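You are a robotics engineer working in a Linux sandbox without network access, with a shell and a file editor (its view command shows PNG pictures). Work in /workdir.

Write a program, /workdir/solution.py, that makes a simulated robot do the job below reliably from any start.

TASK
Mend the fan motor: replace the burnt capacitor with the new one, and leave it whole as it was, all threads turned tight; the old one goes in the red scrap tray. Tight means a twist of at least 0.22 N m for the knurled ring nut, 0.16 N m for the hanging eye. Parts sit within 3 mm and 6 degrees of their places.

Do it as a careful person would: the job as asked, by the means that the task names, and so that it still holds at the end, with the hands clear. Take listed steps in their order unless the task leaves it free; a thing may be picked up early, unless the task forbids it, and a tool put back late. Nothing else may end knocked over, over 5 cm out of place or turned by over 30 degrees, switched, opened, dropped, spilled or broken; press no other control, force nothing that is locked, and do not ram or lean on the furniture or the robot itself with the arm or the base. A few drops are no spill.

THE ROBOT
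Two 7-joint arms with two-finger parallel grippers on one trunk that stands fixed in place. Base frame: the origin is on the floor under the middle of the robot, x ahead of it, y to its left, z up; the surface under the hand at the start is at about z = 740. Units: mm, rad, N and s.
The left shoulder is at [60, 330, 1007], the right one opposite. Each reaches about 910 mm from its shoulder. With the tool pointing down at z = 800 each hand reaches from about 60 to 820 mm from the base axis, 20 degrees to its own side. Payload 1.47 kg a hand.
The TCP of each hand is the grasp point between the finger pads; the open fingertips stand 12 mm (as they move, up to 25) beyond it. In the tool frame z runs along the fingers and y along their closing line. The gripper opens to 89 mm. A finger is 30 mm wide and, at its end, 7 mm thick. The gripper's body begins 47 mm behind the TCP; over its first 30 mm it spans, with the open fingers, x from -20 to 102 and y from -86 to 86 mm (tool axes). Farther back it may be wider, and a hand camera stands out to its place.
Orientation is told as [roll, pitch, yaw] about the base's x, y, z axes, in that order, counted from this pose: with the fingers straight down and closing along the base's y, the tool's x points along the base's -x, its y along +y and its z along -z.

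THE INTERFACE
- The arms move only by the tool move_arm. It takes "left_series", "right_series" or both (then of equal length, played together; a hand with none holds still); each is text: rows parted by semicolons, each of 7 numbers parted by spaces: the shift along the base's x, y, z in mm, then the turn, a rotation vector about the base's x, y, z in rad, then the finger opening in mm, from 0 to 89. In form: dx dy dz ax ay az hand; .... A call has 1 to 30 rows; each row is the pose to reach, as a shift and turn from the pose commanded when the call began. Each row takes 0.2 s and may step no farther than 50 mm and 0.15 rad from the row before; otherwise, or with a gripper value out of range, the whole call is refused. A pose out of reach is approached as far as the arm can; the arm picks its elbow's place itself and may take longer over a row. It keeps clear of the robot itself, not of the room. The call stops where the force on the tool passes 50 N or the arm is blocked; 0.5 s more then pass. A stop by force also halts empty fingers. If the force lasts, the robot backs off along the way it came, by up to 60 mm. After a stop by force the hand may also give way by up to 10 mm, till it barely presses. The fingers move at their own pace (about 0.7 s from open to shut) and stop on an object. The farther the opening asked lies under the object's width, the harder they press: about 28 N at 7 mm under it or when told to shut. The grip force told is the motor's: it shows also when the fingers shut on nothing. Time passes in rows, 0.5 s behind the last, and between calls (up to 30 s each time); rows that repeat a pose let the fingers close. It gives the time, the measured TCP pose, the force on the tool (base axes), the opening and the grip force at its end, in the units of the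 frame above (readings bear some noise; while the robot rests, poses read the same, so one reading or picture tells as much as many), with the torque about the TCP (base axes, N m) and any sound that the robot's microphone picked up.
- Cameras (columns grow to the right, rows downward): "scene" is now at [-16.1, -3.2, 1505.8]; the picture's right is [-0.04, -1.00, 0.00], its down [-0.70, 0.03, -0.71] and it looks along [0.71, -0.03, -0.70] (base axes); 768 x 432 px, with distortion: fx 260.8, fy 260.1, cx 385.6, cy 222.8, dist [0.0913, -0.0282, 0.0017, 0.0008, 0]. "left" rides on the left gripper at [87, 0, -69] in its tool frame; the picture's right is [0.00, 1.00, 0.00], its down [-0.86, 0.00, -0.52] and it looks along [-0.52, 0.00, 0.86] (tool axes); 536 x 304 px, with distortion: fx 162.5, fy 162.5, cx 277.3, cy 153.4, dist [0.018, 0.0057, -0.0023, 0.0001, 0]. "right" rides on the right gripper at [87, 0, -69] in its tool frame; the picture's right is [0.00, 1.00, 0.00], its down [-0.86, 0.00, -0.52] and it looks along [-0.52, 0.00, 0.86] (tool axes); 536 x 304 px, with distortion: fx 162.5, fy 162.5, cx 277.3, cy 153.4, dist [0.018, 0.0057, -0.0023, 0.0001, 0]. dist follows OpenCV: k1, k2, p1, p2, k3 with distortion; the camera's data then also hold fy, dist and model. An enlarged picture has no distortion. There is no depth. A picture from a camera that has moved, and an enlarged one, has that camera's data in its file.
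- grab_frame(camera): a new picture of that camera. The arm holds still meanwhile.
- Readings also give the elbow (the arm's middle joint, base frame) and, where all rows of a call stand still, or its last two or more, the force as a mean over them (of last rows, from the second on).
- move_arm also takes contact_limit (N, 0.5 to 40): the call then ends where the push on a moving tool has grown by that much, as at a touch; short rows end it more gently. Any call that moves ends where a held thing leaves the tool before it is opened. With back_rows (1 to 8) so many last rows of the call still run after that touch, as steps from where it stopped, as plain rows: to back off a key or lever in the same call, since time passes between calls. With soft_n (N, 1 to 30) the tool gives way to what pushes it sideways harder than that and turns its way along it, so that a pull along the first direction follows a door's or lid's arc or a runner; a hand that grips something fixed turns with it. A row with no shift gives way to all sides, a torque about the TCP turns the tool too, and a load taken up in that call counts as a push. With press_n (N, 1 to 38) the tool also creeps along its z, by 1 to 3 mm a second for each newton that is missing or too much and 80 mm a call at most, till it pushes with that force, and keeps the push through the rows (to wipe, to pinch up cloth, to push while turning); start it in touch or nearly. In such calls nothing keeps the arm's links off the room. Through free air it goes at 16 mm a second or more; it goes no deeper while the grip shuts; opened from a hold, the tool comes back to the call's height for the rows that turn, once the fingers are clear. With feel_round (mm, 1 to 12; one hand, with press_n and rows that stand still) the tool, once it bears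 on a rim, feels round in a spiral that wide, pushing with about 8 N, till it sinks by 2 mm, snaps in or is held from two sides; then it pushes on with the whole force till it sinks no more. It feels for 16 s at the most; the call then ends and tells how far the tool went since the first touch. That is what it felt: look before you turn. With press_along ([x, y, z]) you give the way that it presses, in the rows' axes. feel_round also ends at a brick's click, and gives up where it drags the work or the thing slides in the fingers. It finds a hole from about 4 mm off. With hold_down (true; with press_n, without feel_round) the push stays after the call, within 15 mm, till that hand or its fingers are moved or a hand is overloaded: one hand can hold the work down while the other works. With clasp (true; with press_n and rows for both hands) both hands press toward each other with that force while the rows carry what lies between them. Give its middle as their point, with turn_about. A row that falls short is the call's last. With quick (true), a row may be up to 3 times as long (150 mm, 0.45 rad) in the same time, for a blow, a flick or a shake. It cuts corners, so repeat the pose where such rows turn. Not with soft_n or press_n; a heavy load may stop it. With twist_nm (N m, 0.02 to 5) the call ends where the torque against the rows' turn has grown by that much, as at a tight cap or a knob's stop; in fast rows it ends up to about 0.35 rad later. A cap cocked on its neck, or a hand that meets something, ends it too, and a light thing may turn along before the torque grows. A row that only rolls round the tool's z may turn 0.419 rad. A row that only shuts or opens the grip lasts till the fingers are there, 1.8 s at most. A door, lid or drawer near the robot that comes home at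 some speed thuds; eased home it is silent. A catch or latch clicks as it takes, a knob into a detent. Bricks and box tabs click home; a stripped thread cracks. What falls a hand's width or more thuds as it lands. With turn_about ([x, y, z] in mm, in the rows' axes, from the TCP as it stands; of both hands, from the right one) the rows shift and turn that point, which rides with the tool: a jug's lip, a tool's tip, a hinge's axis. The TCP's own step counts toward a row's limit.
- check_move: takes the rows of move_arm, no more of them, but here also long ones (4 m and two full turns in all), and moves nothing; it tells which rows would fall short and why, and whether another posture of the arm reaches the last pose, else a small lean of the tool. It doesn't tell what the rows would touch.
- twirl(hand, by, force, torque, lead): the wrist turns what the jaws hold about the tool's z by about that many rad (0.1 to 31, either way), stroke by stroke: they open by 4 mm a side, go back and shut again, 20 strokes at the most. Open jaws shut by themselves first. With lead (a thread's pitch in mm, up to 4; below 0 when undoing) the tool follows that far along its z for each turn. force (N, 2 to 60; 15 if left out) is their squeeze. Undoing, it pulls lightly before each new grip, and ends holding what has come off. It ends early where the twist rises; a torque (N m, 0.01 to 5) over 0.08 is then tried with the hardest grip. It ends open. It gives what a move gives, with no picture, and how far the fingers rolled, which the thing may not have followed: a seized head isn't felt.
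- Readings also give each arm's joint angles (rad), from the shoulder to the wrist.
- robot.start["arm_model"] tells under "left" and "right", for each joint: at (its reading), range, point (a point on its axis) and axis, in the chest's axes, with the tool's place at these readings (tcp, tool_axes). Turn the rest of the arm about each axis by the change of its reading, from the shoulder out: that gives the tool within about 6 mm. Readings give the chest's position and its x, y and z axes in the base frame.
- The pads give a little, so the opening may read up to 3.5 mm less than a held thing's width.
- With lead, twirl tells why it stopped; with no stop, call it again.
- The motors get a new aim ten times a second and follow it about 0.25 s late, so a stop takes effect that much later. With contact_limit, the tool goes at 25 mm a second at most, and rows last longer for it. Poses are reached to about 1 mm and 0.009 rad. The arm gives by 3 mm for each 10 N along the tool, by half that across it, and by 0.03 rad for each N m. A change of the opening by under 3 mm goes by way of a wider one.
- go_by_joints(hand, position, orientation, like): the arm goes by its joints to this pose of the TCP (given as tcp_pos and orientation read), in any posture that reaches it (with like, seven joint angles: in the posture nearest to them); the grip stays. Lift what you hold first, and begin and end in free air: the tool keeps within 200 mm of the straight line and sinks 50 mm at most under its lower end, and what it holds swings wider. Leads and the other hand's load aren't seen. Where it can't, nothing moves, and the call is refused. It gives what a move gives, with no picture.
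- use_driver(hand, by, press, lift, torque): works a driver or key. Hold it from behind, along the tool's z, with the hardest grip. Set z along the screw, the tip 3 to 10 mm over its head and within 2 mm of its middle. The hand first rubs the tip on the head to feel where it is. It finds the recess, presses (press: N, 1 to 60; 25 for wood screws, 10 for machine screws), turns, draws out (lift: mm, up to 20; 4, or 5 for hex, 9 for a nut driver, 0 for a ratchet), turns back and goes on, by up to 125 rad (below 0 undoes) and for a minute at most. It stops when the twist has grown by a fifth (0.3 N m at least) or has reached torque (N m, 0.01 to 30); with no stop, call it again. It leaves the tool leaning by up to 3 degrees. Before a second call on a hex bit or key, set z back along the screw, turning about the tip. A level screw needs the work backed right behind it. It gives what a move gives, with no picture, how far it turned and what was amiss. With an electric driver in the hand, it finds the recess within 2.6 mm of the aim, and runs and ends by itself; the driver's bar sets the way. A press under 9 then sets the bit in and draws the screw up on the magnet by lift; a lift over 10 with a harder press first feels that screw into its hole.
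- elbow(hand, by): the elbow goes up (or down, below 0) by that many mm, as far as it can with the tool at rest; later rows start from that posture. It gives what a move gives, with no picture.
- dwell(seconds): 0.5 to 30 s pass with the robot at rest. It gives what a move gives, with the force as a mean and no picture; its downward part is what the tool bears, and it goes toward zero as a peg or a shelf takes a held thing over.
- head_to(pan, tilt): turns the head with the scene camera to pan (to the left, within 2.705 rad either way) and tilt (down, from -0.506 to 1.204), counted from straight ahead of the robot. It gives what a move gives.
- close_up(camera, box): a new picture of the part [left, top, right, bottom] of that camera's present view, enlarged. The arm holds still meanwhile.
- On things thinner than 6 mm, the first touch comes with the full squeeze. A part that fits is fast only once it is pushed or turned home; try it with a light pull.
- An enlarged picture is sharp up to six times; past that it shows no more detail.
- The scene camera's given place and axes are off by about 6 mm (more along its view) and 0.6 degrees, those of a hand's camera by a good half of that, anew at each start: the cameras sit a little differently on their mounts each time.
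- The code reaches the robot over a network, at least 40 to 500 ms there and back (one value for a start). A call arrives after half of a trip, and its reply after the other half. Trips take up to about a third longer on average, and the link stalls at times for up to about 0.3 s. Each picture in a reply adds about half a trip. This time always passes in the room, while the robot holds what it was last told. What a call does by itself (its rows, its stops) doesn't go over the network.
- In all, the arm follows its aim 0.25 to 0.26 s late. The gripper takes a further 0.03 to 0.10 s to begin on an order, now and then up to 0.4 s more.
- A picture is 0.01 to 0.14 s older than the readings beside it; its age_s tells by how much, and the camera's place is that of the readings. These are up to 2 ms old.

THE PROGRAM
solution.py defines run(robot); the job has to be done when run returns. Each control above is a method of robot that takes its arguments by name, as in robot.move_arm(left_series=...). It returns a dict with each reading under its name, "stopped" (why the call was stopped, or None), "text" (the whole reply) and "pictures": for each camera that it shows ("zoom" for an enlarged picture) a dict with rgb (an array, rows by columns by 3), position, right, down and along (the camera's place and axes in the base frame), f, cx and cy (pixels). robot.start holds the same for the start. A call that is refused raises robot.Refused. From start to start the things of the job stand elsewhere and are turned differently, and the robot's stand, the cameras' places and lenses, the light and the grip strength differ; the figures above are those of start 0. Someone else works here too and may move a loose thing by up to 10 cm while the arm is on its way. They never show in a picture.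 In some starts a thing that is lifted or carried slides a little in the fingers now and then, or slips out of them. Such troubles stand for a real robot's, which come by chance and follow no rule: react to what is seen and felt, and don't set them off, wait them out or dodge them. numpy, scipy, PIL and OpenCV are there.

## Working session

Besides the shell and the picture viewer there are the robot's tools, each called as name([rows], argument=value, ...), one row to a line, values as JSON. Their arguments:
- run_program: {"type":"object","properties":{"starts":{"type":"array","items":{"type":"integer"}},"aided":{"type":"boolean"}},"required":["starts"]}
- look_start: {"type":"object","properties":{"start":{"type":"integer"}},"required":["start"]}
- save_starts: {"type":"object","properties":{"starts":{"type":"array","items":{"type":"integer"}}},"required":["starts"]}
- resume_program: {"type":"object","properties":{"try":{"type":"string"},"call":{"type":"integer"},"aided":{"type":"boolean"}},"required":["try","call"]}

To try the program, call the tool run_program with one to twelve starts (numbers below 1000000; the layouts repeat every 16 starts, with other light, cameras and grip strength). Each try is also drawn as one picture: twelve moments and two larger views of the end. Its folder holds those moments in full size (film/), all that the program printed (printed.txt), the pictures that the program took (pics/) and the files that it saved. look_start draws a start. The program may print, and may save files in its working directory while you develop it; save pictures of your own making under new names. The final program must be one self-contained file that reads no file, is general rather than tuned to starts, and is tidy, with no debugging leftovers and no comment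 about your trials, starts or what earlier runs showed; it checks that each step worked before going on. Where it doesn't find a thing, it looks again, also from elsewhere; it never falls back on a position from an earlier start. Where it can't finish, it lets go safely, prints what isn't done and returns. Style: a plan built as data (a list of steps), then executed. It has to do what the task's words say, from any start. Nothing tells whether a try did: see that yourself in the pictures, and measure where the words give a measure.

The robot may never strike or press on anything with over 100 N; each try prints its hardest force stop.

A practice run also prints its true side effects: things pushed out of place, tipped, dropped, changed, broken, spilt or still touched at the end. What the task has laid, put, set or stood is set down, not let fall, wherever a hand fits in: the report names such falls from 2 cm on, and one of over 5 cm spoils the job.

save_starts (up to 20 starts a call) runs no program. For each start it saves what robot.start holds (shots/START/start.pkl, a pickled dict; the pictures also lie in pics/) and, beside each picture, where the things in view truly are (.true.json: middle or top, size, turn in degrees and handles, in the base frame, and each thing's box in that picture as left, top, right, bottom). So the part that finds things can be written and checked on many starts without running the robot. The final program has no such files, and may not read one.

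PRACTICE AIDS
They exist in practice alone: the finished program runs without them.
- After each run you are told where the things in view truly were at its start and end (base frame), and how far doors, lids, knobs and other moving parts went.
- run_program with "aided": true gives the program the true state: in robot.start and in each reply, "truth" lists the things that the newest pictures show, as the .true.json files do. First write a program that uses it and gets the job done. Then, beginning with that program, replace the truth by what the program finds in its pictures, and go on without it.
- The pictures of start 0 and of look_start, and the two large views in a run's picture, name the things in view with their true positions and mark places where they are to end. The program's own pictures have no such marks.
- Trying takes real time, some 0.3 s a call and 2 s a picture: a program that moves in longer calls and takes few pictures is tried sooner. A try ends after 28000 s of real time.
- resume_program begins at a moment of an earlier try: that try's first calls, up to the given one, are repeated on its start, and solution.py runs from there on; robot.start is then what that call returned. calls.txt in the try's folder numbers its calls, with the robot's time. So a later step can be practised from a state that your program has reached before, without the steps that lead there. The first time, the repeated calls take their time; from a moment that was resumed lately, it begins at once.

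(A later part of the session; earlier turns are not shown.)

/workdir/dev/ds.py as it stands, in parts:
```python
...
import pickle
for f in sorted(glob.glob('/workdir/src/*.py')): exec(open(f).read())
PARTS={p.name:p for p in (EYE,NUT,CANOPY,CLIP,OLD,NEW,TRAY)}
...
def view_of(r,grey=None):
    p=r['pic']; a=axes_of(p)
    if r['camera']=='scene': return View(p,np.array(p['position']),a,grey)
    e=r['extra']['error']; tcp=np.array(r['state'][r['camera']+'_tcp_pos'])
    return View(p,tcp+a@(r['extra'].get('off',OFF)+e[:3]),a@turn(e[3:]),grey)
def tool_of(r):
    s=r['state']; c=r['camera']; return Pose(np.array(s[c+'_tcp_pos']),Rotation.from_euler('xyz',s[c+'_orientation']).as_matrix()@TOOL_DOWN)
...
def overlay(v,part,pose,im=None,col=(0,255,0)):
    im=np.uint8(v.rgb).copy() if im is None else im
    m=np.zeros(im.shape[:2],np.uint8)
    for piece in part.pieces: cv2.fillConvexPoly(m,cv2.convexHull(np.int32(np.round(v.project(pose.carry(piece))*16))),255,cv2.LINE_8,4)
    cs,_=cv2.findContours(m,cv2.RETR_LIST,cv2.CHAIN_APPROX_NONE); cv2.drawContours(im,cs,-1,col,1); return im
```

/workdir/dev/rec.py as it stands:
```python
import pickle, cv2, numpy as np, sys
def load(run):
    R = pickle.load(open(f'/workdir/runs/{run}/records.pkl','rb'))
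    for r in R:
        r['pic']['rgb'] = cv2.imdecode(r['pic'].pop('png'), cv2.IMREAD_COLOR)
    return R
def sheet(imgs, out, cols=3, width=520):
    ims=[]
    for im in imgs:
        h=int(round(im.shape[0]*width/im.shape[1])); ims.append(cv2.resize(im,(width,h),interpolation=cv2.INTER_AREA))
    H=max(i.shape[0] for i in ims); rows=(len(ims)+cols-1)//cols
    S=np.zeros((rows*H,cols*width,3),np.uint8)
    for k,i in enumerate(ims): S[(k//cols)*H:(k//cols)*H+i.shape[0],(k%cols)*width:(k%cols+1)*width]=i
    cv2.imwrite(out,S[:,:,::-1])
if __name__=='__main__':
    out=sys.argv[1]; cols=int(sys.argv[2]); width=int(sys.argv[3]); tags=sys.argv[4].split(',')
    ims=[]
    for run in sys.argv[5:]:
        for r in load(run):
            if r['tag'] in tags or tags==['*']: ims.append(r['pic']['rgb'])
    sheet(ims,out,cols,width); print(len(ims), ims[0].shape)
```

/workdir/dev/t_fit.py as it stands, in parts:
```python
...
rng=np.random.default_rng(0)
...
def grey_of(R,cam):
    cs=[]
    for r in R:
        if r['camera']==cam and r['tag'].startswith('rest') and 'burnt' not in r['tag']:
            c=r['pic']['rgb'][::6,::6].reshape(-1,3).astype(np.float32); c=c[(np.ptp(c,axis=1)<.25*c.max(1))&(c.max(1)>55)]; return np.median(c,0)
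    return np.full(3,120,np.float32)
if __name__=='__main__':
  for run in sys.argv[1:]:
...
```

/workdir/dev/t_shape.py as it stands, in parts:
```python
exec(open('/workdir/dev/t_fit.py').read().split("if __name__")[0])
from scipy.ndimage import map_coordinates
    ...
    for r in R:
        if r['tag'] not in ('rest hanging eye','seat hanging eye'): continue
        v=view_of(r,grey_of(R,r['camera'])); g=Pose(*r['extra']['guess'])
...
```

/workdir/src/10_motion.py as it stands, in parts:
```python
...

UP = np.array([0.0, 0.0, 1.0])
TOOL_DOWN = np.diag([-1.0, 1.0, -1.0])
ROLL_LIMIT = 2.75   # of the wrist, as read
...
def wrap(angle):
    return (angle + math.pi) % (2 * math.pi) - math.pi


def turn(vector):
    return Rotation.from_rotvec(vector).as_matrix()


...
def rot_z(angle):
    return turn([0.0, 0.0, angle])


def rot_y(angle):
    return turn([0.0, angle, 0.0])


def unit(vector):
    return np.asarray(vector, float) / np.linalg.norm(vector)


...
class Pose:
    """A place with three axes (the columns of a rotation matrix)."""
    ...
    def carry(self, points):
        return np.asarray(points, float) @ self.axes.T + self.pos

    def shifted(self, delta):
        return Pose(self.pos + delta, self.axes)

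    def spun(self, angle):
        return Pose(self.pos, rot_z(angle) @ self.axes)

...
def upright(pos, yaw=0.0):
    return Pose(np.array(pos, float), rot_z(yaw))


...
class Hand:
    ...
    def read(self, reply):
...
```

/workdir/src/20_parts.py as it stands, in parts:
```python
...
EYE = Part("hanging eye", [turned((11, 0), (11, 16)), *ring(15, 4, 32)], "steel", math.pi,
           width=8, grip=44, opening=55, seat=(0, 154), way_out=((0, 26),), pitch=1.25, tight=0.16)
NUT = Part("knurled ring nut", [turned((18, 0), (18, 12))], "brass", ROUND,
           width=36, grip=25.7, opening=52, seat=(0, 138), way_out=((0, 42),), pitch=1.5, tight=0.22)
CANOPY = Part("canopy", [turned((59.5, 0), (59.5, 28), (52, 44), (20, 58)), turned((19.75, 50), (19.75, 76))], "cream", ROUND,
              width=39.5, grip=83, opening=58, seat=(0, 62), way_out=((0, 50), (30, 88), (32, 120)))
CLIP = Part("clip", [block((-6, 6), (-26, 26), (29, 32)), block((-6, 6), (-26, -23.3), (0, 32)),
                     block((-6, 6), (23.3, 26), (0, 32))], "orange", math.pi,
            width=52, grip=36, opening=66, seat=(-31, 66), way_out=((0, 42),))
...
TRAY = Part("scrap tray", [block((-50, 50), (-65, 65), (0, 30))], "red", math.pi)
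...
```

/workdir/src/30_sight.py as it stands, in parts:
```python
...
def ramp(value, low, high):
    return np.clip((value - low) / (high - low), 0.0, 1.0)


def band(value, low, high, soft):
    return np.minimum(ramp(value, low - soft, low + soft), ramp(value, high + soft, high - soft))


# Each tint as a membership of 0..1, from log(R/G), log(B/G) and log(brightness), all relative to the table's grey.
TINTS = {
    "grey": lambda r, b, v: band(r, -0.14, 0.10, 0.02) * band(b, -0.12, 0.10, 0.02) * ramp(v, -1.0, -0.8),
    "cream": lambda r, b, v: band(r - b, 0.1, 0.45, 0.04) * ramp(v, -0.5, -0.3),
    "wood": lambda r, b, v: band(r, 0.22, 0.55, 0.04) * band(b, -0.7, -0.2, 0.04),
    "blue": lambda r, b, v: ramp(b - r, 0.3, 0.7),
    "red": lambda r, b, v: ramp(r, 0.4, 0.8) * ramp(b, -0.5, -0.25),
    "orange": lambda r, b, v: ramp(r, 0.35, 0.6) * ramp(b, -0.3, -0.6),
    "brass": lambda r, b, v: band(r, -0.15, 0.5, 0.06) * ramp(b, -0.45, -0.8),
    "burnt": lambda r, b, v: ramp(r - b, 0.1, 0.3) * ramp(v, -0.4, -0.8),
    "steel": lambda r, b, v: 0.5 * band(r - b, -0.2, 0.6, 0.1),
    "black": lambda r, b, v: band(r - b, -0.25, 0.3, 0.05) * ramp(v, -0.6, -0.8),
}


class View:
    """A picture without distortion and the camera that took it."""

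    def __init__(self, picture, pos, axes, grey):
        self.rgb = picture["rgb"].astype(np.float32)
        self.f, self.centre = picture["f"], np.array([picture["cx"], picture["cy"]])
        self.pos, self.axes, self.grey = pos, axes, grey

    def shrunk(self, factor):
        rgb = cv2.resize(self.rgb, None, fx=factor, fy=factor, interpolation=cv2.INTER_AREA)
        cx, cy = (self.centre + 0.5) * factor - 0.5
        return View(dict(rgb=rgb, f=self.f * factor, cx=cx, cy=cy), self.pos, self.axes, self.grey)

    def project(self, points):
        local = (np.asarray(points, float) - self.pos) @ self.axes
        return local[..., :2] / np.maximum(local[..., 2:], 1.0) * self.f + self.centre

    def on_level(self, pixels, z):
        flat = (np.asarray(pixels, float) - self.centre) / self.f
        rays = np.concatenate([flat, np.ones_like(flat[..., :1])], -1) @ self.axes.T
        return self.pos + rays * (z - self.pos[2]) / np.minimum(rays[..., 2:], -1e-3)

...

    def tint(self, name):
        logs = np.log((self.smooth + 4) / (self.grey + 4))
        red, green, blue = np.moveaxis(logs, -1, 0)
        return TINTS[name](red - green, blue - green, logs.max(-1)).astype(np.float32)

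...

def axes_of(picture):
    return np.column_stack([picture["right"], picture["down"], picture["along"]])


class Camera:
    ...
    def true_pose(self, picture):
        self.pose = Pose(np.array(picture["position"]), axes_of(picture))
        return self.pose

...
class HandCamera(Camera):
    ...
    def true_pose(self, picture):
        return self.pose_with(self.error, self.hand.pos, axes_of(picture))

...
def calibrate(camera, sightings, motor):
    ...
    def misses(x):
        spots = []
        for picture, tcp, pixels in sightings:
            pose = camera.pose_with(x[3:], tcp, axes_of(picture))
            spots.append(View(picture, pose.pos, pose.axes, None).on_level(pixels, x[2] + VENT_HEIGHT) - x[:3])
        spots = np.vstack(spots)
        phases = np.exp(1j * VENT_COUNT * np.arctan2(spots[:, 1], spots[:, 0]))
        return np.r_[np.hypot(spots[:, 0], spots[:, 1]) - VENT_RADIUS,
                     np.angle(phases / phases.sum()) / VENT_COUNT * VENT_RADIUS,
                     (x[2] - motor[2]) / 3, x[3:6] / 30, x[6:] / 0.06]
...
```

View /tmp/a.png

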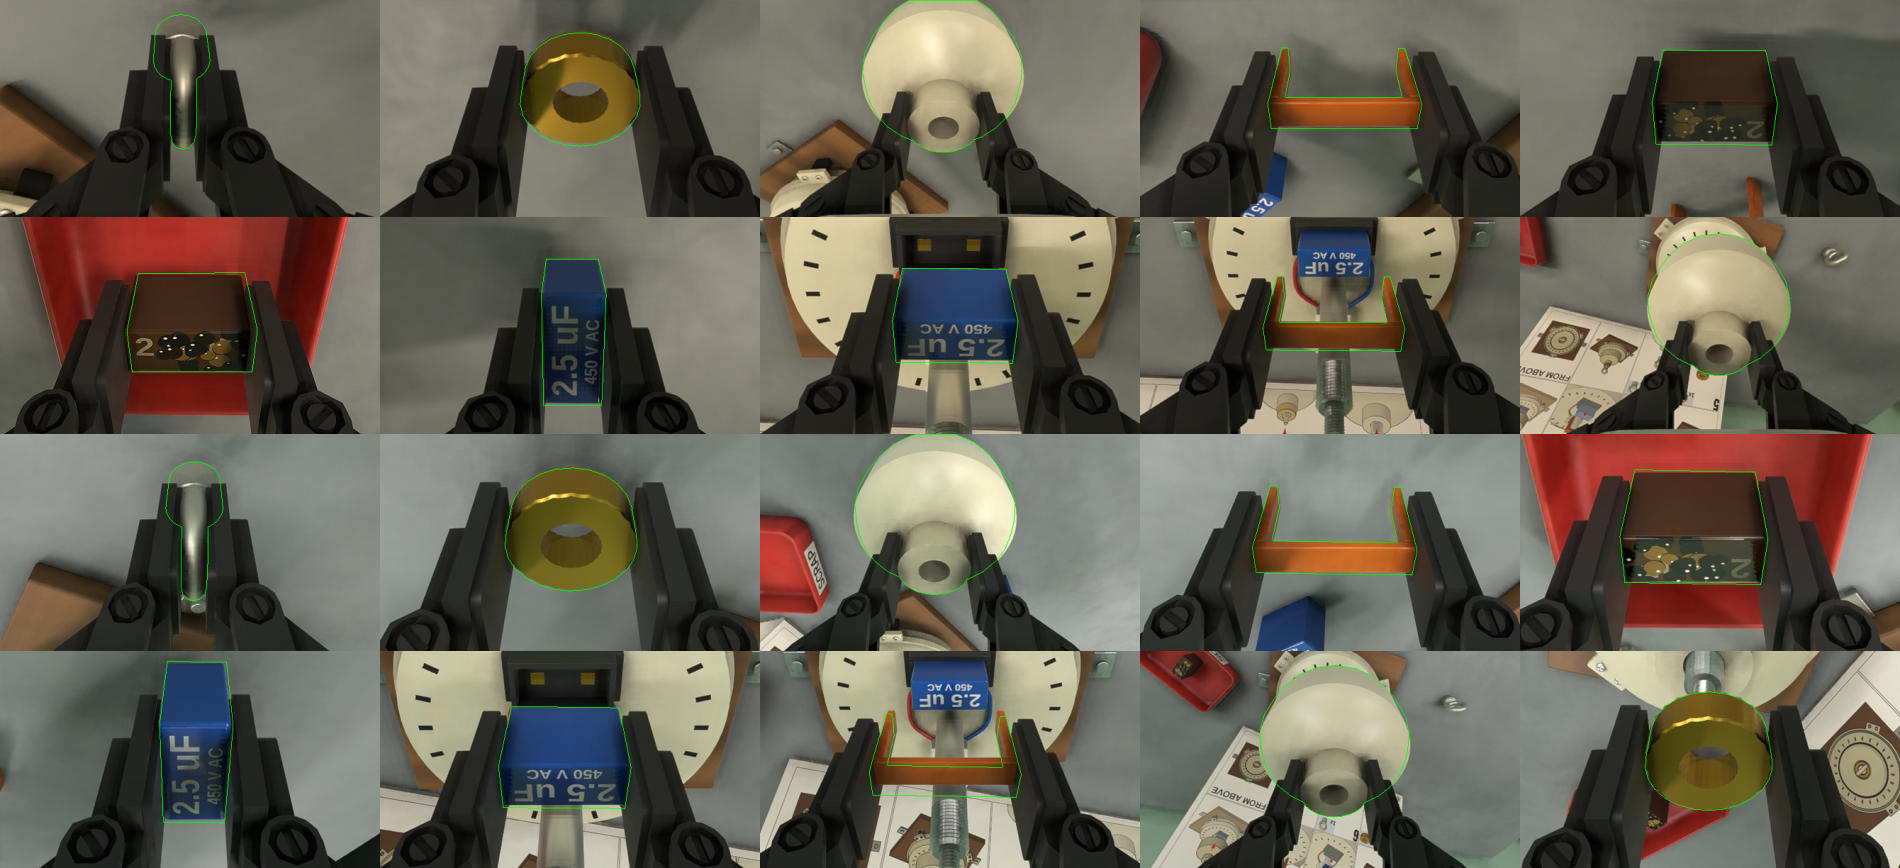

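View /tmp/b.png

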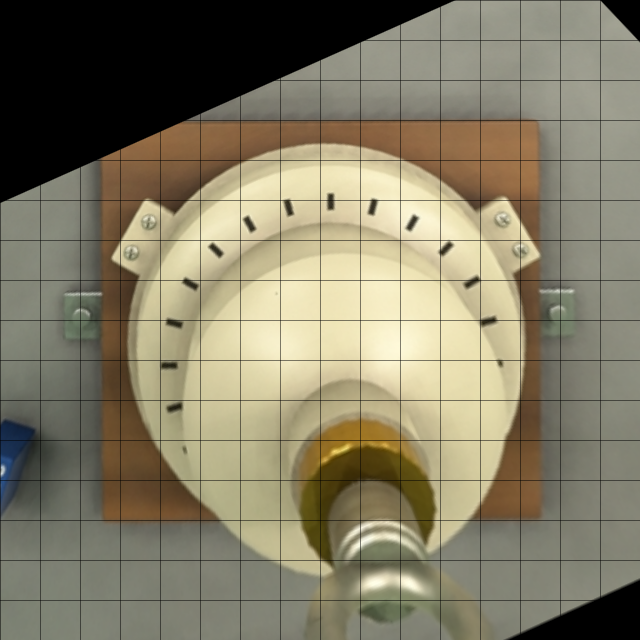

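```bash
cd /workdir; cat > dev/t_col2.py <<'E'
exec(open('/workdir/dev/t_fit.py').read().split("if __name__")[0])
import collections
S=collections.defaultdict(list)
runs=[r.split('/')[-2] for r in sorted(glob.glob('/workdir/runs/01[56]_*/records.pkl'))]
def sil(v,part,pose):
    m=np.zeros(v.rgb.shape[:2],np.uint8)
    for piece in part.pieces: cv2.fillConvexPoly(m,cv2.convexHull(np.int32(np.round(v.project(pose.carry(piece))))),1)
    return m
for run in runs:
    R=load(run)
    for r in R:
        if not r['tag'].startswith(('rest','held')) or r['camera']!='left': continue
        part=PARTS[r['tag'][5:]]; v=view_of(r,grey_of(R,r['camera']))
        T=true_pose(r,part) if r['tag'].startswith('rest') else Pose(*r['extra']['guess'])
        if T is None or (part in(EYE,CANOPY,TRAY) and r['tag'].startswith('held')): continue
        m=cv2.erode(sil(v,part,T),np.ones((9,9)))>0
        if part is TRAY: m[180:]=0
        logs=np.log((v.smooth+4)/(v.grey+4)); f=np.dstack([logs[...,0]-logs[...,1],logs[...,2]-logs[...,1],logs.max(-1)])
        if m.sum()>100: S[r['tag']].append(f[m][rng.integers(0,m.sum(),300)])
        if r['tag'].startswith('rest') and part in (NUT,CLIP,EYE):
            m=cv2.dilate(sil(v,part,T),np.ones((9,9)))==0; m[220:]=0; S['table'].append(f[m][rng.integers(0,m.sum(),300)])
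        if r['tag']=='held new capacitor':
            m=np.zeros(m.shape,bool); m[230:,:]=1; m&=f[...,2]<-0.5; m&=f[...,1]<0.25
            if m.sum()>100: S['fingers'].append(f[m][rng.integers(0,m.sum(),300)])
for k in sorted(S):
    a=np.vstack(S[k]); print('%-24s'%k,len(S[k]),*[n+str(np.round(np.percentile(a[:,i],[3,20,50,80,97]),2)) for i,n in enumerate('rbv')])
pickle.dump(dict(S),open('/tmp/cols.pkl','wb'))
im=np.full((600,900,3),255,np.uint8); cols=dict(zip(['rest burnt capacitor','held burnt capacitor','rest scrap tray','table','fingers','held clip','rest knurled ring nut','rest canopy','rest hanging eye'],[(120,60,0),(200,120,60),(255,0,0),(128,128,128),(0,0,0),(255,160,0),(160,160,0),(0,200,200),(0,160,0)]))
for k,c in cols.items():
    for r,b,v in np.vstack(S[k])[::3]:
        cv2.circle(im,(int(80+r*230),int(100-b*260)),1,c[::-1],-1); cv2.circle(im,(int(530+r*230),int(150-v*200)),1,c[::-1],-1)
for t in np.arange(-2,2,.5):
    cv2.line(im,(int(80+t*230),0),(int(80+t*230),8),0); cv2.putText(im,'%.1f'%t,(0,int(100-t*260)),0,.4,0); cv2.putText(im,'%.1f'%t,(450,int(150-t*200)),0,.4,0)
cv2.imwrite('/tmp/a.png',im)
E
python3 dev/t_col2.py
```

```text
fingers                  40 r[-0.12 -0.03  0.01  0.04  0.08] b[-0.2  -0.11 -0.07 -0.03  0.01] v[-2.68 -1.81 -1.27 -0.96 -0.65]
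held burnt capacitor     28 r[-0.14  0.05  0.31  0.36  0.51] b[-0.79 -0.4  -0.31 -0.23 -0.13] v[-1.7  -1.04 -0.75 -0.54 -0.26]
held clip                56 r[0.37 0.57 0.64 0.68 0.73] b[-1.15 -0.94 -0.81 -0.65 -0.27] v[-0.76 -0.29  0.02  0.28  0.49]
held knurled ring nut    53 r[0.02 0.11 0.17 0.26 0.31] b[-1.41 -1.22 -1.11 -0.92 -0.08] v[-0.95 -0.41 -0.18 -0.02  0.45]
held new capacitor       40 r[-0.83 -0.53 -0.39 -0.19  0.03] b[-0.03  0.24  0.52  0.61  0.71] v[-1.17 -0.6  -0.26  0.    0.33]
rest burnt capacitor     6 r[-0.09  0.12  0.33  0.5   0.58] b[-0.67 -0.37 -0.24 -0.17 -0.02] v[-1.08 -0.76 -0.45 -0.15  0.44]
rest canopy              9 r[0.01 0.05 0.06 0.07 0.08] b[-0.19 -0.15 -0.13 -0.11 -0.07] v[-0.07  0.31  0.51  0.61  0.76]
rest clip                10 r[0.37 0.63 0.66 0.67 0.69] b[-1.2  -1.06 -0.95 -0.75 -0.22] v[-0.09  0.27  0.51  0.6   0.72]
rest hanging eye         5 r[-0.05 -0.    0.02  0.04  0.06] b[-0.17 -0.13 -0.08 -0.06  0.02] v[-0.38 -0.12  0.07  0.39  0.74]
rest knurled ring nut    9 r[0.01 0.15 0.2  0.25 0.27] b[-1.34 -1.16 -1.02 -0.69  0.01] v[-1.13 -0.51 -0.08  0.34  0.68]
rest new capacitor       21 r[-0.82 -0.64 -0.44 -0.15  0.02] b[0.02 0.33 0.55 0.63 0.68] v[-0.69 -0.29  0.09  0.32  0.67]
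rest scrap tray          6 r[0.65 0.88 1.05 1.16 1.41] b[-0.25 -0.14 -0.1  -0.06 -0.01] v[-0.71 -0.14  0.15  0.33  0.41]
table                    25 r[-0.02 -0.01  0.01  0.02  0.03] b[-0.02 -0.01  0.    0.01  0.02] v[-0.32 -0.08  0.06  0.17  0.3 ]
```

```bash
cd /workdir; cp -r src dev/src_v1; cat > src/20_parts.py <<'E'


# ---------------------------------------------------------------- the things

def block(x, y, z):
    return np.array(list(itertools.product(x, y, z)), float)


def turned(*profile):
    """A round body about z, from (radius, height) pairs."""
    angles = np.arange(32) * math.pi / 16
    return np.array([(r * math.cos(a), r * math.sin(a), z) for r, z in profile for a in angles])


def ring(radius, wire, height):
    """A ring in the x-z plane, as a chain of convex pieces."""
    section = turned((wire, 0.0))[::2] + [radius, 0, 0]
    sections = [section @ rot_y(a).T + height * UP for a in np.arange(17) * math.pi / 8]
    return [np.vstack(pair) for pair in zip(sections, sections[1:])]


def ball(middle, radius):
    return np.asarray(middle) + radius * np.vstack([np.eye(3), -np.eye(3)])


def diameters(height, width):
    return tuple((height, rot_z(angle) @ Y, width) for angle in np.arange(12) * math.pi / 12)


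@dataclass(frozen=True, eq=False)
class Part:
    """A loose thing. Its frame: origin in the middle of its foot, z up, y along the fingers' closing line."""
    name: str
    pieces: list         # its shape, as convex clouds of points
    tint: str
    period: float        # the turn about z after which it is the same again
    toppled: tuple = ()  # the turns about x and y (degrees) by which it can lie otherwise than upright
    pinches: tuple = ()  # where fingers can hold it: height, closing line, width; the first is used on the motor
    grip: float = 0.0    # on the motor: the TCP over its foot,
    opening: float = 0.0  # and the opening of the fingers round it
    seat: tuple = ()     # its foot on the motor: from the shaft, and over the table
    way_out: tuple = ()  # from the seat: toward the shoulder, and up
    pitch: float = 0.0   # of its thread
    tight: float = 0.0   # N m

    @cached_property
    def points(self):
        return np.vstack(self.pieces)

    @cached_property
    def height(self):
        return self.points[:, 2].max()

    @cached_property
    def middle(self):
        return self.height / 2 * UP

    @cached_property
    def radius(self):
        return np.linalg.norm(self.points - self.middle, axis=1).max()

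    @property
    def width(self):
        return self.pinches[0][2]

    def resting(self, axes, place):
        """Its pose with these axes when it rests with its middle over a place."""
        return Pose(place - [*(axes @ self.middle)[:2], (self.points @ axes[2]).min()], axes)

    def ways_to_rest(self, place):
        """Poses in which it may rest at a place, in steps of 15 degrees."""
        poses = [self.resting(rot_z(yaw), place) for yaw in np.arange(0, self.period - 0.01, ROUND)]
        for angles in self.toppled:
            axes = turn(np.radians([*angles, 0]))
            poses += [self.resting(rot_z(yaw) @ axes, place) for yaw in np.arange(24) * ROUND]
        return poses


ROUND = math.pi / 12
CAPACITOR = dict(pieces=[block((-9, 9), (-19, 19), (0, 28))], pinches=((16, Y, 38), (16, X, 18), (14, UP, 28)),
                 grip=35, opening=54, seat=(-31, 66), way_out=((0, 24),))
EYE = Part("hanging eye", [turned((11, 0), (11, 16)), *ring(15, 4, 32)], "steel", math.pi,
           toppled=((102, 0),), pinches=((32, Y, 8), (32, X, 38)),
           grip=44, opening=55, seat=(0, 154), way_out=((0, 26),), pitch=1.25, tight=0.16)
NUT = Part("ring nut", [turned((18, 0), (18, 12))], "brass", ROUND,
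           toppled=((0, 90),), pinches=diameters(6, 36) + ((6, UP, 12),),
           grip=25.7, opening=52, seat=(0, 138), way_out=((0, 42),), pitch=1.5, tight=0.22)
CANOPY = Part("canopy", [turned((59.5, 0), (59.5, 28), (52, 44), (20, 58)), turned((19.75, 50), (19.75, 76))], "cream", ROUND,
              toppled=((0, 90), (0, 135)), pinches=diameters(68, 39.5),
              grip=83, opening=58, seat=(0, 62), way_out=((0, 50), (30, 88), (32, 120)))
CLIP = Part("clip", [block((-6, 6), (-26, 26), (29, 32)), block((-6, 6), (-26, -23.3), (0, 32)),
                     block((-6, 6), (23.3, 26), (0, 32))], "orange", math.pi,
            toppled=((0, 90), (0, 180), (90, 0)), pinches=((20, Y, 52), (30, X, 12)),
            grip=36, opening=66, seat=(-31, 66), way_out=((0, 42),))
OLD = Part("burnt capacitor", tint="burnt", period=math.pi, toppled=((0, 90), (90, 0)), **CAPACITOR)
NEW = Part("new capacitor", tint="blue", period=2 * math.pi, toppled=((0, 90), (90, 0), (0, 180)), **CAPACITOR)
TRAY = Part("scrap tray", [block((-47, 47), (-62, 62), (0, 4)),
                           *(block((45 * side, 50 * side), (-60, 60), (2, 30)) for side in (-1, 1)),
                           *(block((-45, 45), (60 * side, 65 * side), (2, 30)) for side in (-1, 1))], "red", math.pi)

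# Patches on the new capacitor's top: the middle and the ends of the large line of print, and the blanks beside the small one.
PRINT = [block(np.linspace(*x, 6), np.outer((-1, 1), np.linspace(*y, 8)).ravel(), (28,))[None]
         for x, y in (((0, 6), (0, 11)), ((2, 6), (12, 15.5)), ((-6, -2), (12, 15.5)))]

BOARD_HEIGHT, HOUSING_HEIGHT, TRAY_FLOOR = 13.0, 62.0, 4.0
BOARD = [block((-100, 100), (-110, 110), (0, BOARD_HEIGHT)), block((-12, 12), (-128, 128), (0, 8))]
HOUSING = [turned((91, 0), (91, HOUSING_HEIGHT)),
           *(block((80, 110), (-17, 17), (0, 34)) @ rot_z(k * 2 * math.pi / 3) for k in range(3))]
FITTINGS = [turned((9, 0), (9, 168)), block((-44, -18), (-23, 23), (0, 74))]  # the shaft and the socket
VENT_COUNT, VENT_RADIUS = 24, 67.5
LEAFLET_SLOPE, LEAFLET_HEIGHT = 2.8, 270.0
E
cat > src/35_match.py <<'E'


# ---------------------------------------------------------------- fitting shapes to pictures

FREE = np.diag([1, 1, 1, 0.04, 0.04, 0.04])  # steps of a pose: a shift, and a turn about the part's middle
ON_TABLE = FREE[[0, 1, 5]]


@dataclass(frozen=True)
class Match:
    pose: Pose
    score: float
    outline: float  # the share of the outline that lies on edges
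    fill: float     # the share of the inside that has the part's colour

    @property
    def good(self):
        return self.outline > 0.5 and self.fill > 0.55


class Evidence:
    """What a picture says for a part: its colour inside a silhouette, and edges along the outline."""
    PAD = 200

    def __init__(self, view, part, near):
        self.view, self.part = view, part
        self.scale = view.f / np.linalg.norm(near - view.pos)
        self.size = self.scale * np.prod(np.ptp(part.points, axis=0)) ** (1 / 3)
        steep, cosine, sine = view.slopes
        faint = max(0.008, 3 * np.percentile(steep, 30))
        ridge = (steep / cv2.dilate(steep, np.ones((5, 5)))) ** 2 * steep ** 2 / (steep ** 2 + faint ** 2)
        black = view.tint("black")
        seen = 1 - cv2.erode(black, np.ones((3, 3)))
        colour = (2 * view.tint(part.tint, self.scale) - 1) * (1 - black)
        layers = np.dstack([colour, ridge * cosine * seen, ridge * sine * seen, seen])
        self.layers = np.pad(layers.astype(np.float32), ((self.PAD,) * 2, (self.PAD,) * 2, (0, 0)))

    def template(self, pose):
        """The silhouette's corner in the layers, and the weights of its pixels."""
        outlines = [self.view.project(pose.carry(piece)) for piece in self.part.pieces]
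        corner = np.floor(np.vstack(outlines).min(0)).astype(int) - 3
        size = np.minimum(np.ceil(np.vstack(outlines).max(0)).astype(int) + 4 - corner, 600)
        mask = np.zeros(size[::-1] * 3, np.uint8)
        for outline in outlines:
            cv2.fillConvexPoly(mask, cv2.convexHull(np.int32(((outline - corner) * 3 + 1) * 8)), 255, shift=3)
        mask = cv2.GaussianBlur(cv2.resize(mask, tuple(size), interpolation=cv2.INTER_AREA) / np.float32(255), (3, 3), 0.6)
        dx, dy = cv2.Sobel(mask, -1, 1, 0) / 8, cv2.Sobel(mask, -1, 0, 1) / 8
        steep = np.hypot(dx, dy) + 1e-6
        edge = np.dstack([(dx * dx - dy * dy) / steep, 2 * dx * dy / steep, -0.2 * steep]) / np.float32(1.5 * self.size)
        return corner + self.PAD, np.dstack([mask / np.float32(self.size ** 2), edge])

    def window(self, corner, size):
        if (corner < 0).any() or (corner + size > self.layers.shape[1::-1]).any():
            return np.zeros((*size[::-1], 4), np.float32)
        return self.layers[corner[1]:corner[1] + size[1], corner[0]:corner[0] + size[0]]

    def judge(self, pose):
        """The score of a pose, and the shares of its outline and its inside that the picture bears out."""
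        corner, weights = self.template(pose)
        layers = self.window(corner, np.array(weights.shape[1::-1]))
        colour, cosine, sine, length = np.einsum("ijk,ijk->k", layers, weights)
        area = np.einsum("ij,ij", layers[..., 3], weights[..., 0])
        length = min(length, 0.5 * weights[..., 3].sum())
        return (colour + cosine + sine + length + self.lettering(pose), (cosine + sine) / (-3 * length),
                (1 + colour / max(area, 1e-6)) / 2)

    def lettering(self, pose):
        """How well the print on the new capacitor's top fits a pose."""
        if self.part is not NEW or pose.axes[:, 2] @ unit(self.view.pos - pose.carry(NEW.height * UP)) < 0.25:
            return 0.0
        colour = self.layers[self.PAD:, self.PAD:, 0]
        middle, ends, blank = ((1 - self.view.sample(colour, pose.carry(patch)).mean()) / 2 for patch in PRINT)
        return middle - 0.2 + ends - blank

    def slide(self, pose, reach):
        """Slides a pose on its level to where it fits best."""
        corner, weights = self.template(pose)
        span = min(int(reach * self.scale) + 1, self.PAD // 2)
        layers = self.window(corner - span, np.array(weights.shape[1::-1]) + 2 * span)
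        shift = np.array(cv2.minMaxLoc(cv2.matchTemplate(layers, weights, cv2.TM_CCORR))[3]) - span
        middle = pose.carry(self.part.middle)
        return pose.shifted(self.view.on_level(self.view.project(middle) + shift, middle[2]) - middle)


class Matcher:
    """Fits a part to one or more pictures."""

    def __init__(self, views, part, near):
        self.part = part
        self.fine = [Evidence(view, part, near) for view in views]
        self.coarse = [Evidence(e.view.shrunk(min(1.0, 40 / e.size)), part, near) for e in self.fine]

    def judge(self, pose, evidence=None):
        return Match(pose, *np.mean([e.judge(pose) for e in evidence or self.fine], axis=0))

    def climb(self, pose, moves, evidence):
        """The best match near a pose, by the allowed moves."""
        middle = pose.carry(self.part.middle)

        def moved(x):
            shift, swing = np.split(x @ moves * 2.5 / evidence[0].scale, 2)
            return Pose(middle + shift + turn(swing) @ (pose.pos - middle), turn(swing) @ pose.axes)
        simplex = np.vstack([np.zeros(len(moves)), np.eye(len(moves))]) - 1 / (len(moves) + 1)
        best = minimize(lambda x: -self.judge(moved(x), evidence).score, simplex[0], method="Nelder-Mead",
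                        options=dict(initial_simplex=simplex, xatol=0.08, fatol=1.0, maxfev=15 * len(moves) ** 2))
        return self.judge(moved(best.x), evidence)

    def fit(self, guesses, reach, moves=ON_TABLE):
        """The best match, from coarse to fine, starting from several guesses."""
        def best(matches, count):
            return sorted(matches, key=lambda match: -match.score)[:count]
        guesses = [self.coarse[0].slide(guess, reach) if reach else guess for guess in guesses]
        matches = best((self.judge(guess, self.coarse) for guess in guesses), 6)
        matches = best((self.climb(match.pose, moves, self.coarse) for match in matches), 3)
        return best((self.climb(match.pose, moves, self.fine) for match in matches), 1)[0]
E
python3 - <<'E'
p='/workdir/src/30_sight.py'; s=open(p).read()
a=s.index('TINTS = {'); b=s.index('class View:')
s=s[:a]+'''TINTS = {
    "grey": lambda r, b, v: band(r, -0.14, 0.10, 0.02) * band(b, -0.12, 0.10, 0.02) * ramp(v, -1.0, -0.8),
    "cream": lambda r, b, v: band(r - b, 0.085, 0.45, 0.03) * ramp(v, -0.5, -0.3),
    "wood": lambda r, b, v: band(r, 0.22, 0.55, 0.04) * band(b, -0.7, -0.2, 0.04),
    "blue": lambda r, b, v: ramp(b - r, 0.3, 0.7),
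    "red": lambda r, b, v: ramp(r, 0.5, 0.8) * ramp(b, -0.45, -0.25),
    "orange": lambda r, b, v: ramp(r, 0.35, 0.6) * ramp(b, -0.3, -0.6),
    "brass": lambda r, b, v: band(r, -0.15, 0.42, 0.06) * ramp(b, -0.45, -0.8),
    "burnt": lambda r, b, v: band(r, 0.08, 0.62, 0.05) * ramp(b, -0.06, -0.18) * (0.55 + 0.45 * ramp(v, 0.0, -0.4)),
    "steel": lambda r, b, v: band(r - b, -0.2, 0.45, 0.1),
    "black": lambda r, b, v: band(r - b, -0.25, 0.25, 0.05) * ramp(v, -0.6, -0.8),
}


'''+s[b:]
a=s.index('    def tint(self, name):'); b=s.index('def axes_of')
s=s[:a]+'''    def tint(self, name, scale=1.0):
        """How much each pixel has a tint. Steel is told from the table by its sheen, which needs the pixels per mm."""
        red, green, blue = np.moveaxis(np.log((self.smooth + 4) / (self.grey + 4)), -1, 0)
        share = TINTS[name](red - green, blue - green, np.maximum(red, np.maximum(green, blue)))
        if name == "steel":
            sheen = cv2.morphologyEx(green, cv2.MORPH_GRADIENT, np.ones((2 * round(1.5 * scale) + 1,) * 2))
            share = share * (0.3 + 0.5 * ramp(sheen, 0.08, 0.25))
        return share.astype(np.float32)

    def sample(self, image, points):
        """What the image shows at a grid of points."""
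        pixels = self.project(points).astype(np.float32)
        return cv2.remap(image, pixels[..., 0], pixels[..., 1], cv2.INTER_LINEAR)


'''+s[b:]
s=s.replace('VENT_HEIGHT','HOUSING_HEIGHT')
open(p,'w').write(s)
p='/workdir/src/10_motion.py'; s=open(p).read()
s=s.replace("UP = np.array([0.0, 0.0, 1.0])\n","X, Y, UP = np.eye(3)\n")
open(p,'w').write(s)
E
sed -i "s/for f in sorted(glob.glob('\/workdir\/src\/\*.py')): exec(open(f).read())/for f in sorted(glob.glob('\/workdir\/src\/*.py')):\n    if not (globals().get('PARTIAL') and f>'\/workdir\/src\/4'): exec(open(f).read())/; s/^TRUE = /PARTS['knurled ring nut']=NUT\nTRUE = /" dev/ds.py
cat > dev/t_fit.py <<'E'
PARTIAL=1
exec(open('/workdir/dev/ds.py').read())
import collections
rng=np.random.default_rng(0)
ims=[]
def grey_of(R,cam):
    for r in R:
        if r['camera']==cam and r['tag'].startswith('rest') and 'burnt' not in r['tag'] and 'tray' not in r['tag']:
            c=r['pic']['rgb'][::6,::6].reshape(-1,3).astype(np.float32); c=c[(np.ptp(c,axis=1)<.25*c.max(1))&(c.max(1)>55)]; return np.median(c,0)
    for r in R:
        if r['camera']==cam and r['tag'].startswith(('rest','held')):
            c=r['pic']['rgb'][:150:6,::6].reshape(-1,3).astype(np.float32); c=c[(np.ptp(c,axis=1)<.25*c.max(1))&(c.max(1)>55)]; return np.median(c,0)
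RUNS=[r.split('/')[-2] for r in sorted(glob.glob('/workdir/runs/01[56]_*/records.pkl'))]
if __name__=='__main__':
  out=collections.defaultdict(list)
  for run in RUNS:
    R=load(run)
    for r in R:
        if not r['tag'].startswith('rest'): continue
        part=PARTS[r['tag'][5:]]
        if sys.argv[1:] and not any(a in part.name for a in sys.argv[1:]): continue
        v=view_of(r,grey_of(R,r['camera'])); T=true_pose(r,part); g0=g=Pose(*r['extra']['guess'])
        g=upright([*(g.pos[:2]+rng.uniform(-8,8,2)),g.pos[2]],g.yaw+rng.uniform(-.3,.3))
        t=time.time()
        m=Matcher([v],part,g.pos).fit([g.spun(a) for a in np.arange(0,part.period-0.01,math.pi/12)],16)
        dy=wrap((m.pose.yaw-T.yaw)*2*math.pi/part.period)*part.period/2/math.pi
        e=(m.pose.pos-T.pos)@tool_of(r).axes; e0=(g0.pos-T.pos)@tool_of(r).axes
        out[part.name,r['camera']].append([*e[:2],math.degrees(dy),*e0[:2],m.score,m.outline,m.fill,time.time()-t])
        if np.abs(e[:2]).max()>(1.6 if r['camera']=='left' else 6) or not m.good:
            print(run,r['camera'][0],part.name,np.round(out[part.name,r['camera']][-1],2)); ims.append(overlay(v,part,m.pose))
  for k in sorted(out):
      a=np.array(out[k]); a=a[np.abs(a[:,0])<20]; print('%-16s'%k[0],k[1][0],len(a),'mean',np.round(a[:,:5].mean(0),1),'sd',np.round(a[:,:5].std(0),1),'min',np.round(a[:,5:8].min(0),2),'max',np.round(a[:,5:].max(0),2))
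  if ims: sheet(ims,'/tmp/a.png',5,380)
E
python3 dev/t_fit.py
```

```text
015_start1 l scrap tray [-2.04 -0.23  0.72  0.    0.    3.25  0.72  0.88  1.3 ]
015_start1 l canopy [-2.21  0.24 -0.51 -0.3  -0.07  1.81  0.67  0.98  0.36]
015_start3 l new capacitor [-1.19  0.36  0.69  0.05  0.3   1.62  0.67  0.52  2.34]
016_start17 l ring nut [-7.473537e+04  2.349630e+04  5.210000e+00  8.626000e+01  2.560000e+01
 -0.000000e+00  0.000000e+00  5.000000e-01  1.400000e-01]
016_start17 l hanging eye [ 1.93  0.57  0.28 -0.02  0.16  0.64  0.58  0.74  1.21]
016_start21 r burnt capacitor [-0.18  1.4  -0.07 -0.12 -0.47  0.61  0.92  0.32  0.65]
016_start22 l scrap tray [-2.07  0.13  0.92  0.    0.    3.6   0.8   0.89  0.97]
016_start22 l burnt capacitor [-1.11  0.74  1.5  -0.64  0.13  0.59  0.54  0.54  0.68]
016_start24 r burnt capacitor [-3.   -7.19  0.03 -0.38 -0.64  2.2   0.86  0.89  0.84]
016_start24 r scrap tray [-2.28 -6.4   0.04  0.    0.    2.89  0.7   0.83  1.02]
016_start24 r burnt capacitor [-1.37 -6.24 -0.05  0.51 -0.37  1.65  0.7   0.75  0.84]
016_start24 r new capacitor [-2.58 -7.77 -0.12  0.    0.    2.77  0.71  0.84  1.62]
016_start24 l hanging eye [ 2.65  0.87  0.   -0.07 -0.2   0.53  0.48  0.77  0.78]
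016_start27 l scrap tray [-2.77  0.08 -0.01  0.    0.    1.97  0.7   0.68  0.97]
016_start27 l ring nut [ 0.15  0.07 -0.89 -0.1  -0.05  0.68  0.66  0.54  0.17]
016_start28 l clip [-1.85  0.89  0.63  0.65  0.63  2.06  0.71  0.83  1.  ]
burnt capacitor  l 6 mean [-0.4  0.3  0.3 -0.2  1.6] sd [0.9 0.4 0.6 0.4 2.4] min [0.59 0.51 0.54] max [1.69 0.68 0.78 0.97]
burnt capacitor  r 15 mean [-0.7 -0.4  0.   0.1 -0. ] sd [1.8 2.7 0.4 0.3 0.4] min [0.61 0.56 0.32] max [2.2  0.96 0.89 1.25]
canopy           l 9 mean [-0.9 -0.1 -0.7 -0.5  0.1] sd [0.5 0.5 3.2 0.4 0.7] min [1.65 0.57 0.95] max [1.91 0.71 0.99 0.54]
clip             l 10 mean [-0.2  0.2  0.3 -0.1  0.4] sd [1.  0.6 0.6 0.4 0.9] min [1.81 0.64 0.82] max [2.37 0.83 0.86 1.21]
hanging eye      l 5 mean [ 0.7  0.3  0.6 -0.1 -0. ] sd [1.4 0.4 0.6 0.1 0.4] min [0.53 0.48 0.73] max [0.78 0.71 0.77 1.59]
new capacitor    l 21 mean [0.1 0.  0.7 0.  0.1] sd [0.8 0.6 0.8 0.  0.3] min [1.62 0.6  0.52] max [3.18 0.92 0.83 3.4 ]
new capacitor    r 9 mean [-0.6 -0.3  0.6  0.   0. ] sd [1.5 2.9 0.6 0.  0. ] min [1.64 0.62 0.61] max [3.25 0.96 0.84 3.02]
ring nut         l 9 mean [ 0.1  0.2  0.6 -0.3  0. ] sd [0.5 0.7 4.8 0.3 0.3] min [0.68 0.66 0.54] max [2.21 0.81 0.89 0.48]
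scrap tray       l 6 mean [-1.6  0.2  0.5  0.   0. ] sd [0.9 0.5 0.4 0.  0. ] min [1.97 0.67 0.68] max [3.78 0.83 0.93 1.41]
scrap tray       r 7 mean [-0.8  0.1  0.   0.   0. ] sd [3.  2.8 0.2 0.  0. ] min [2.41 0.62 0.72] max [3.82 0.92 0.88 1.31]
```

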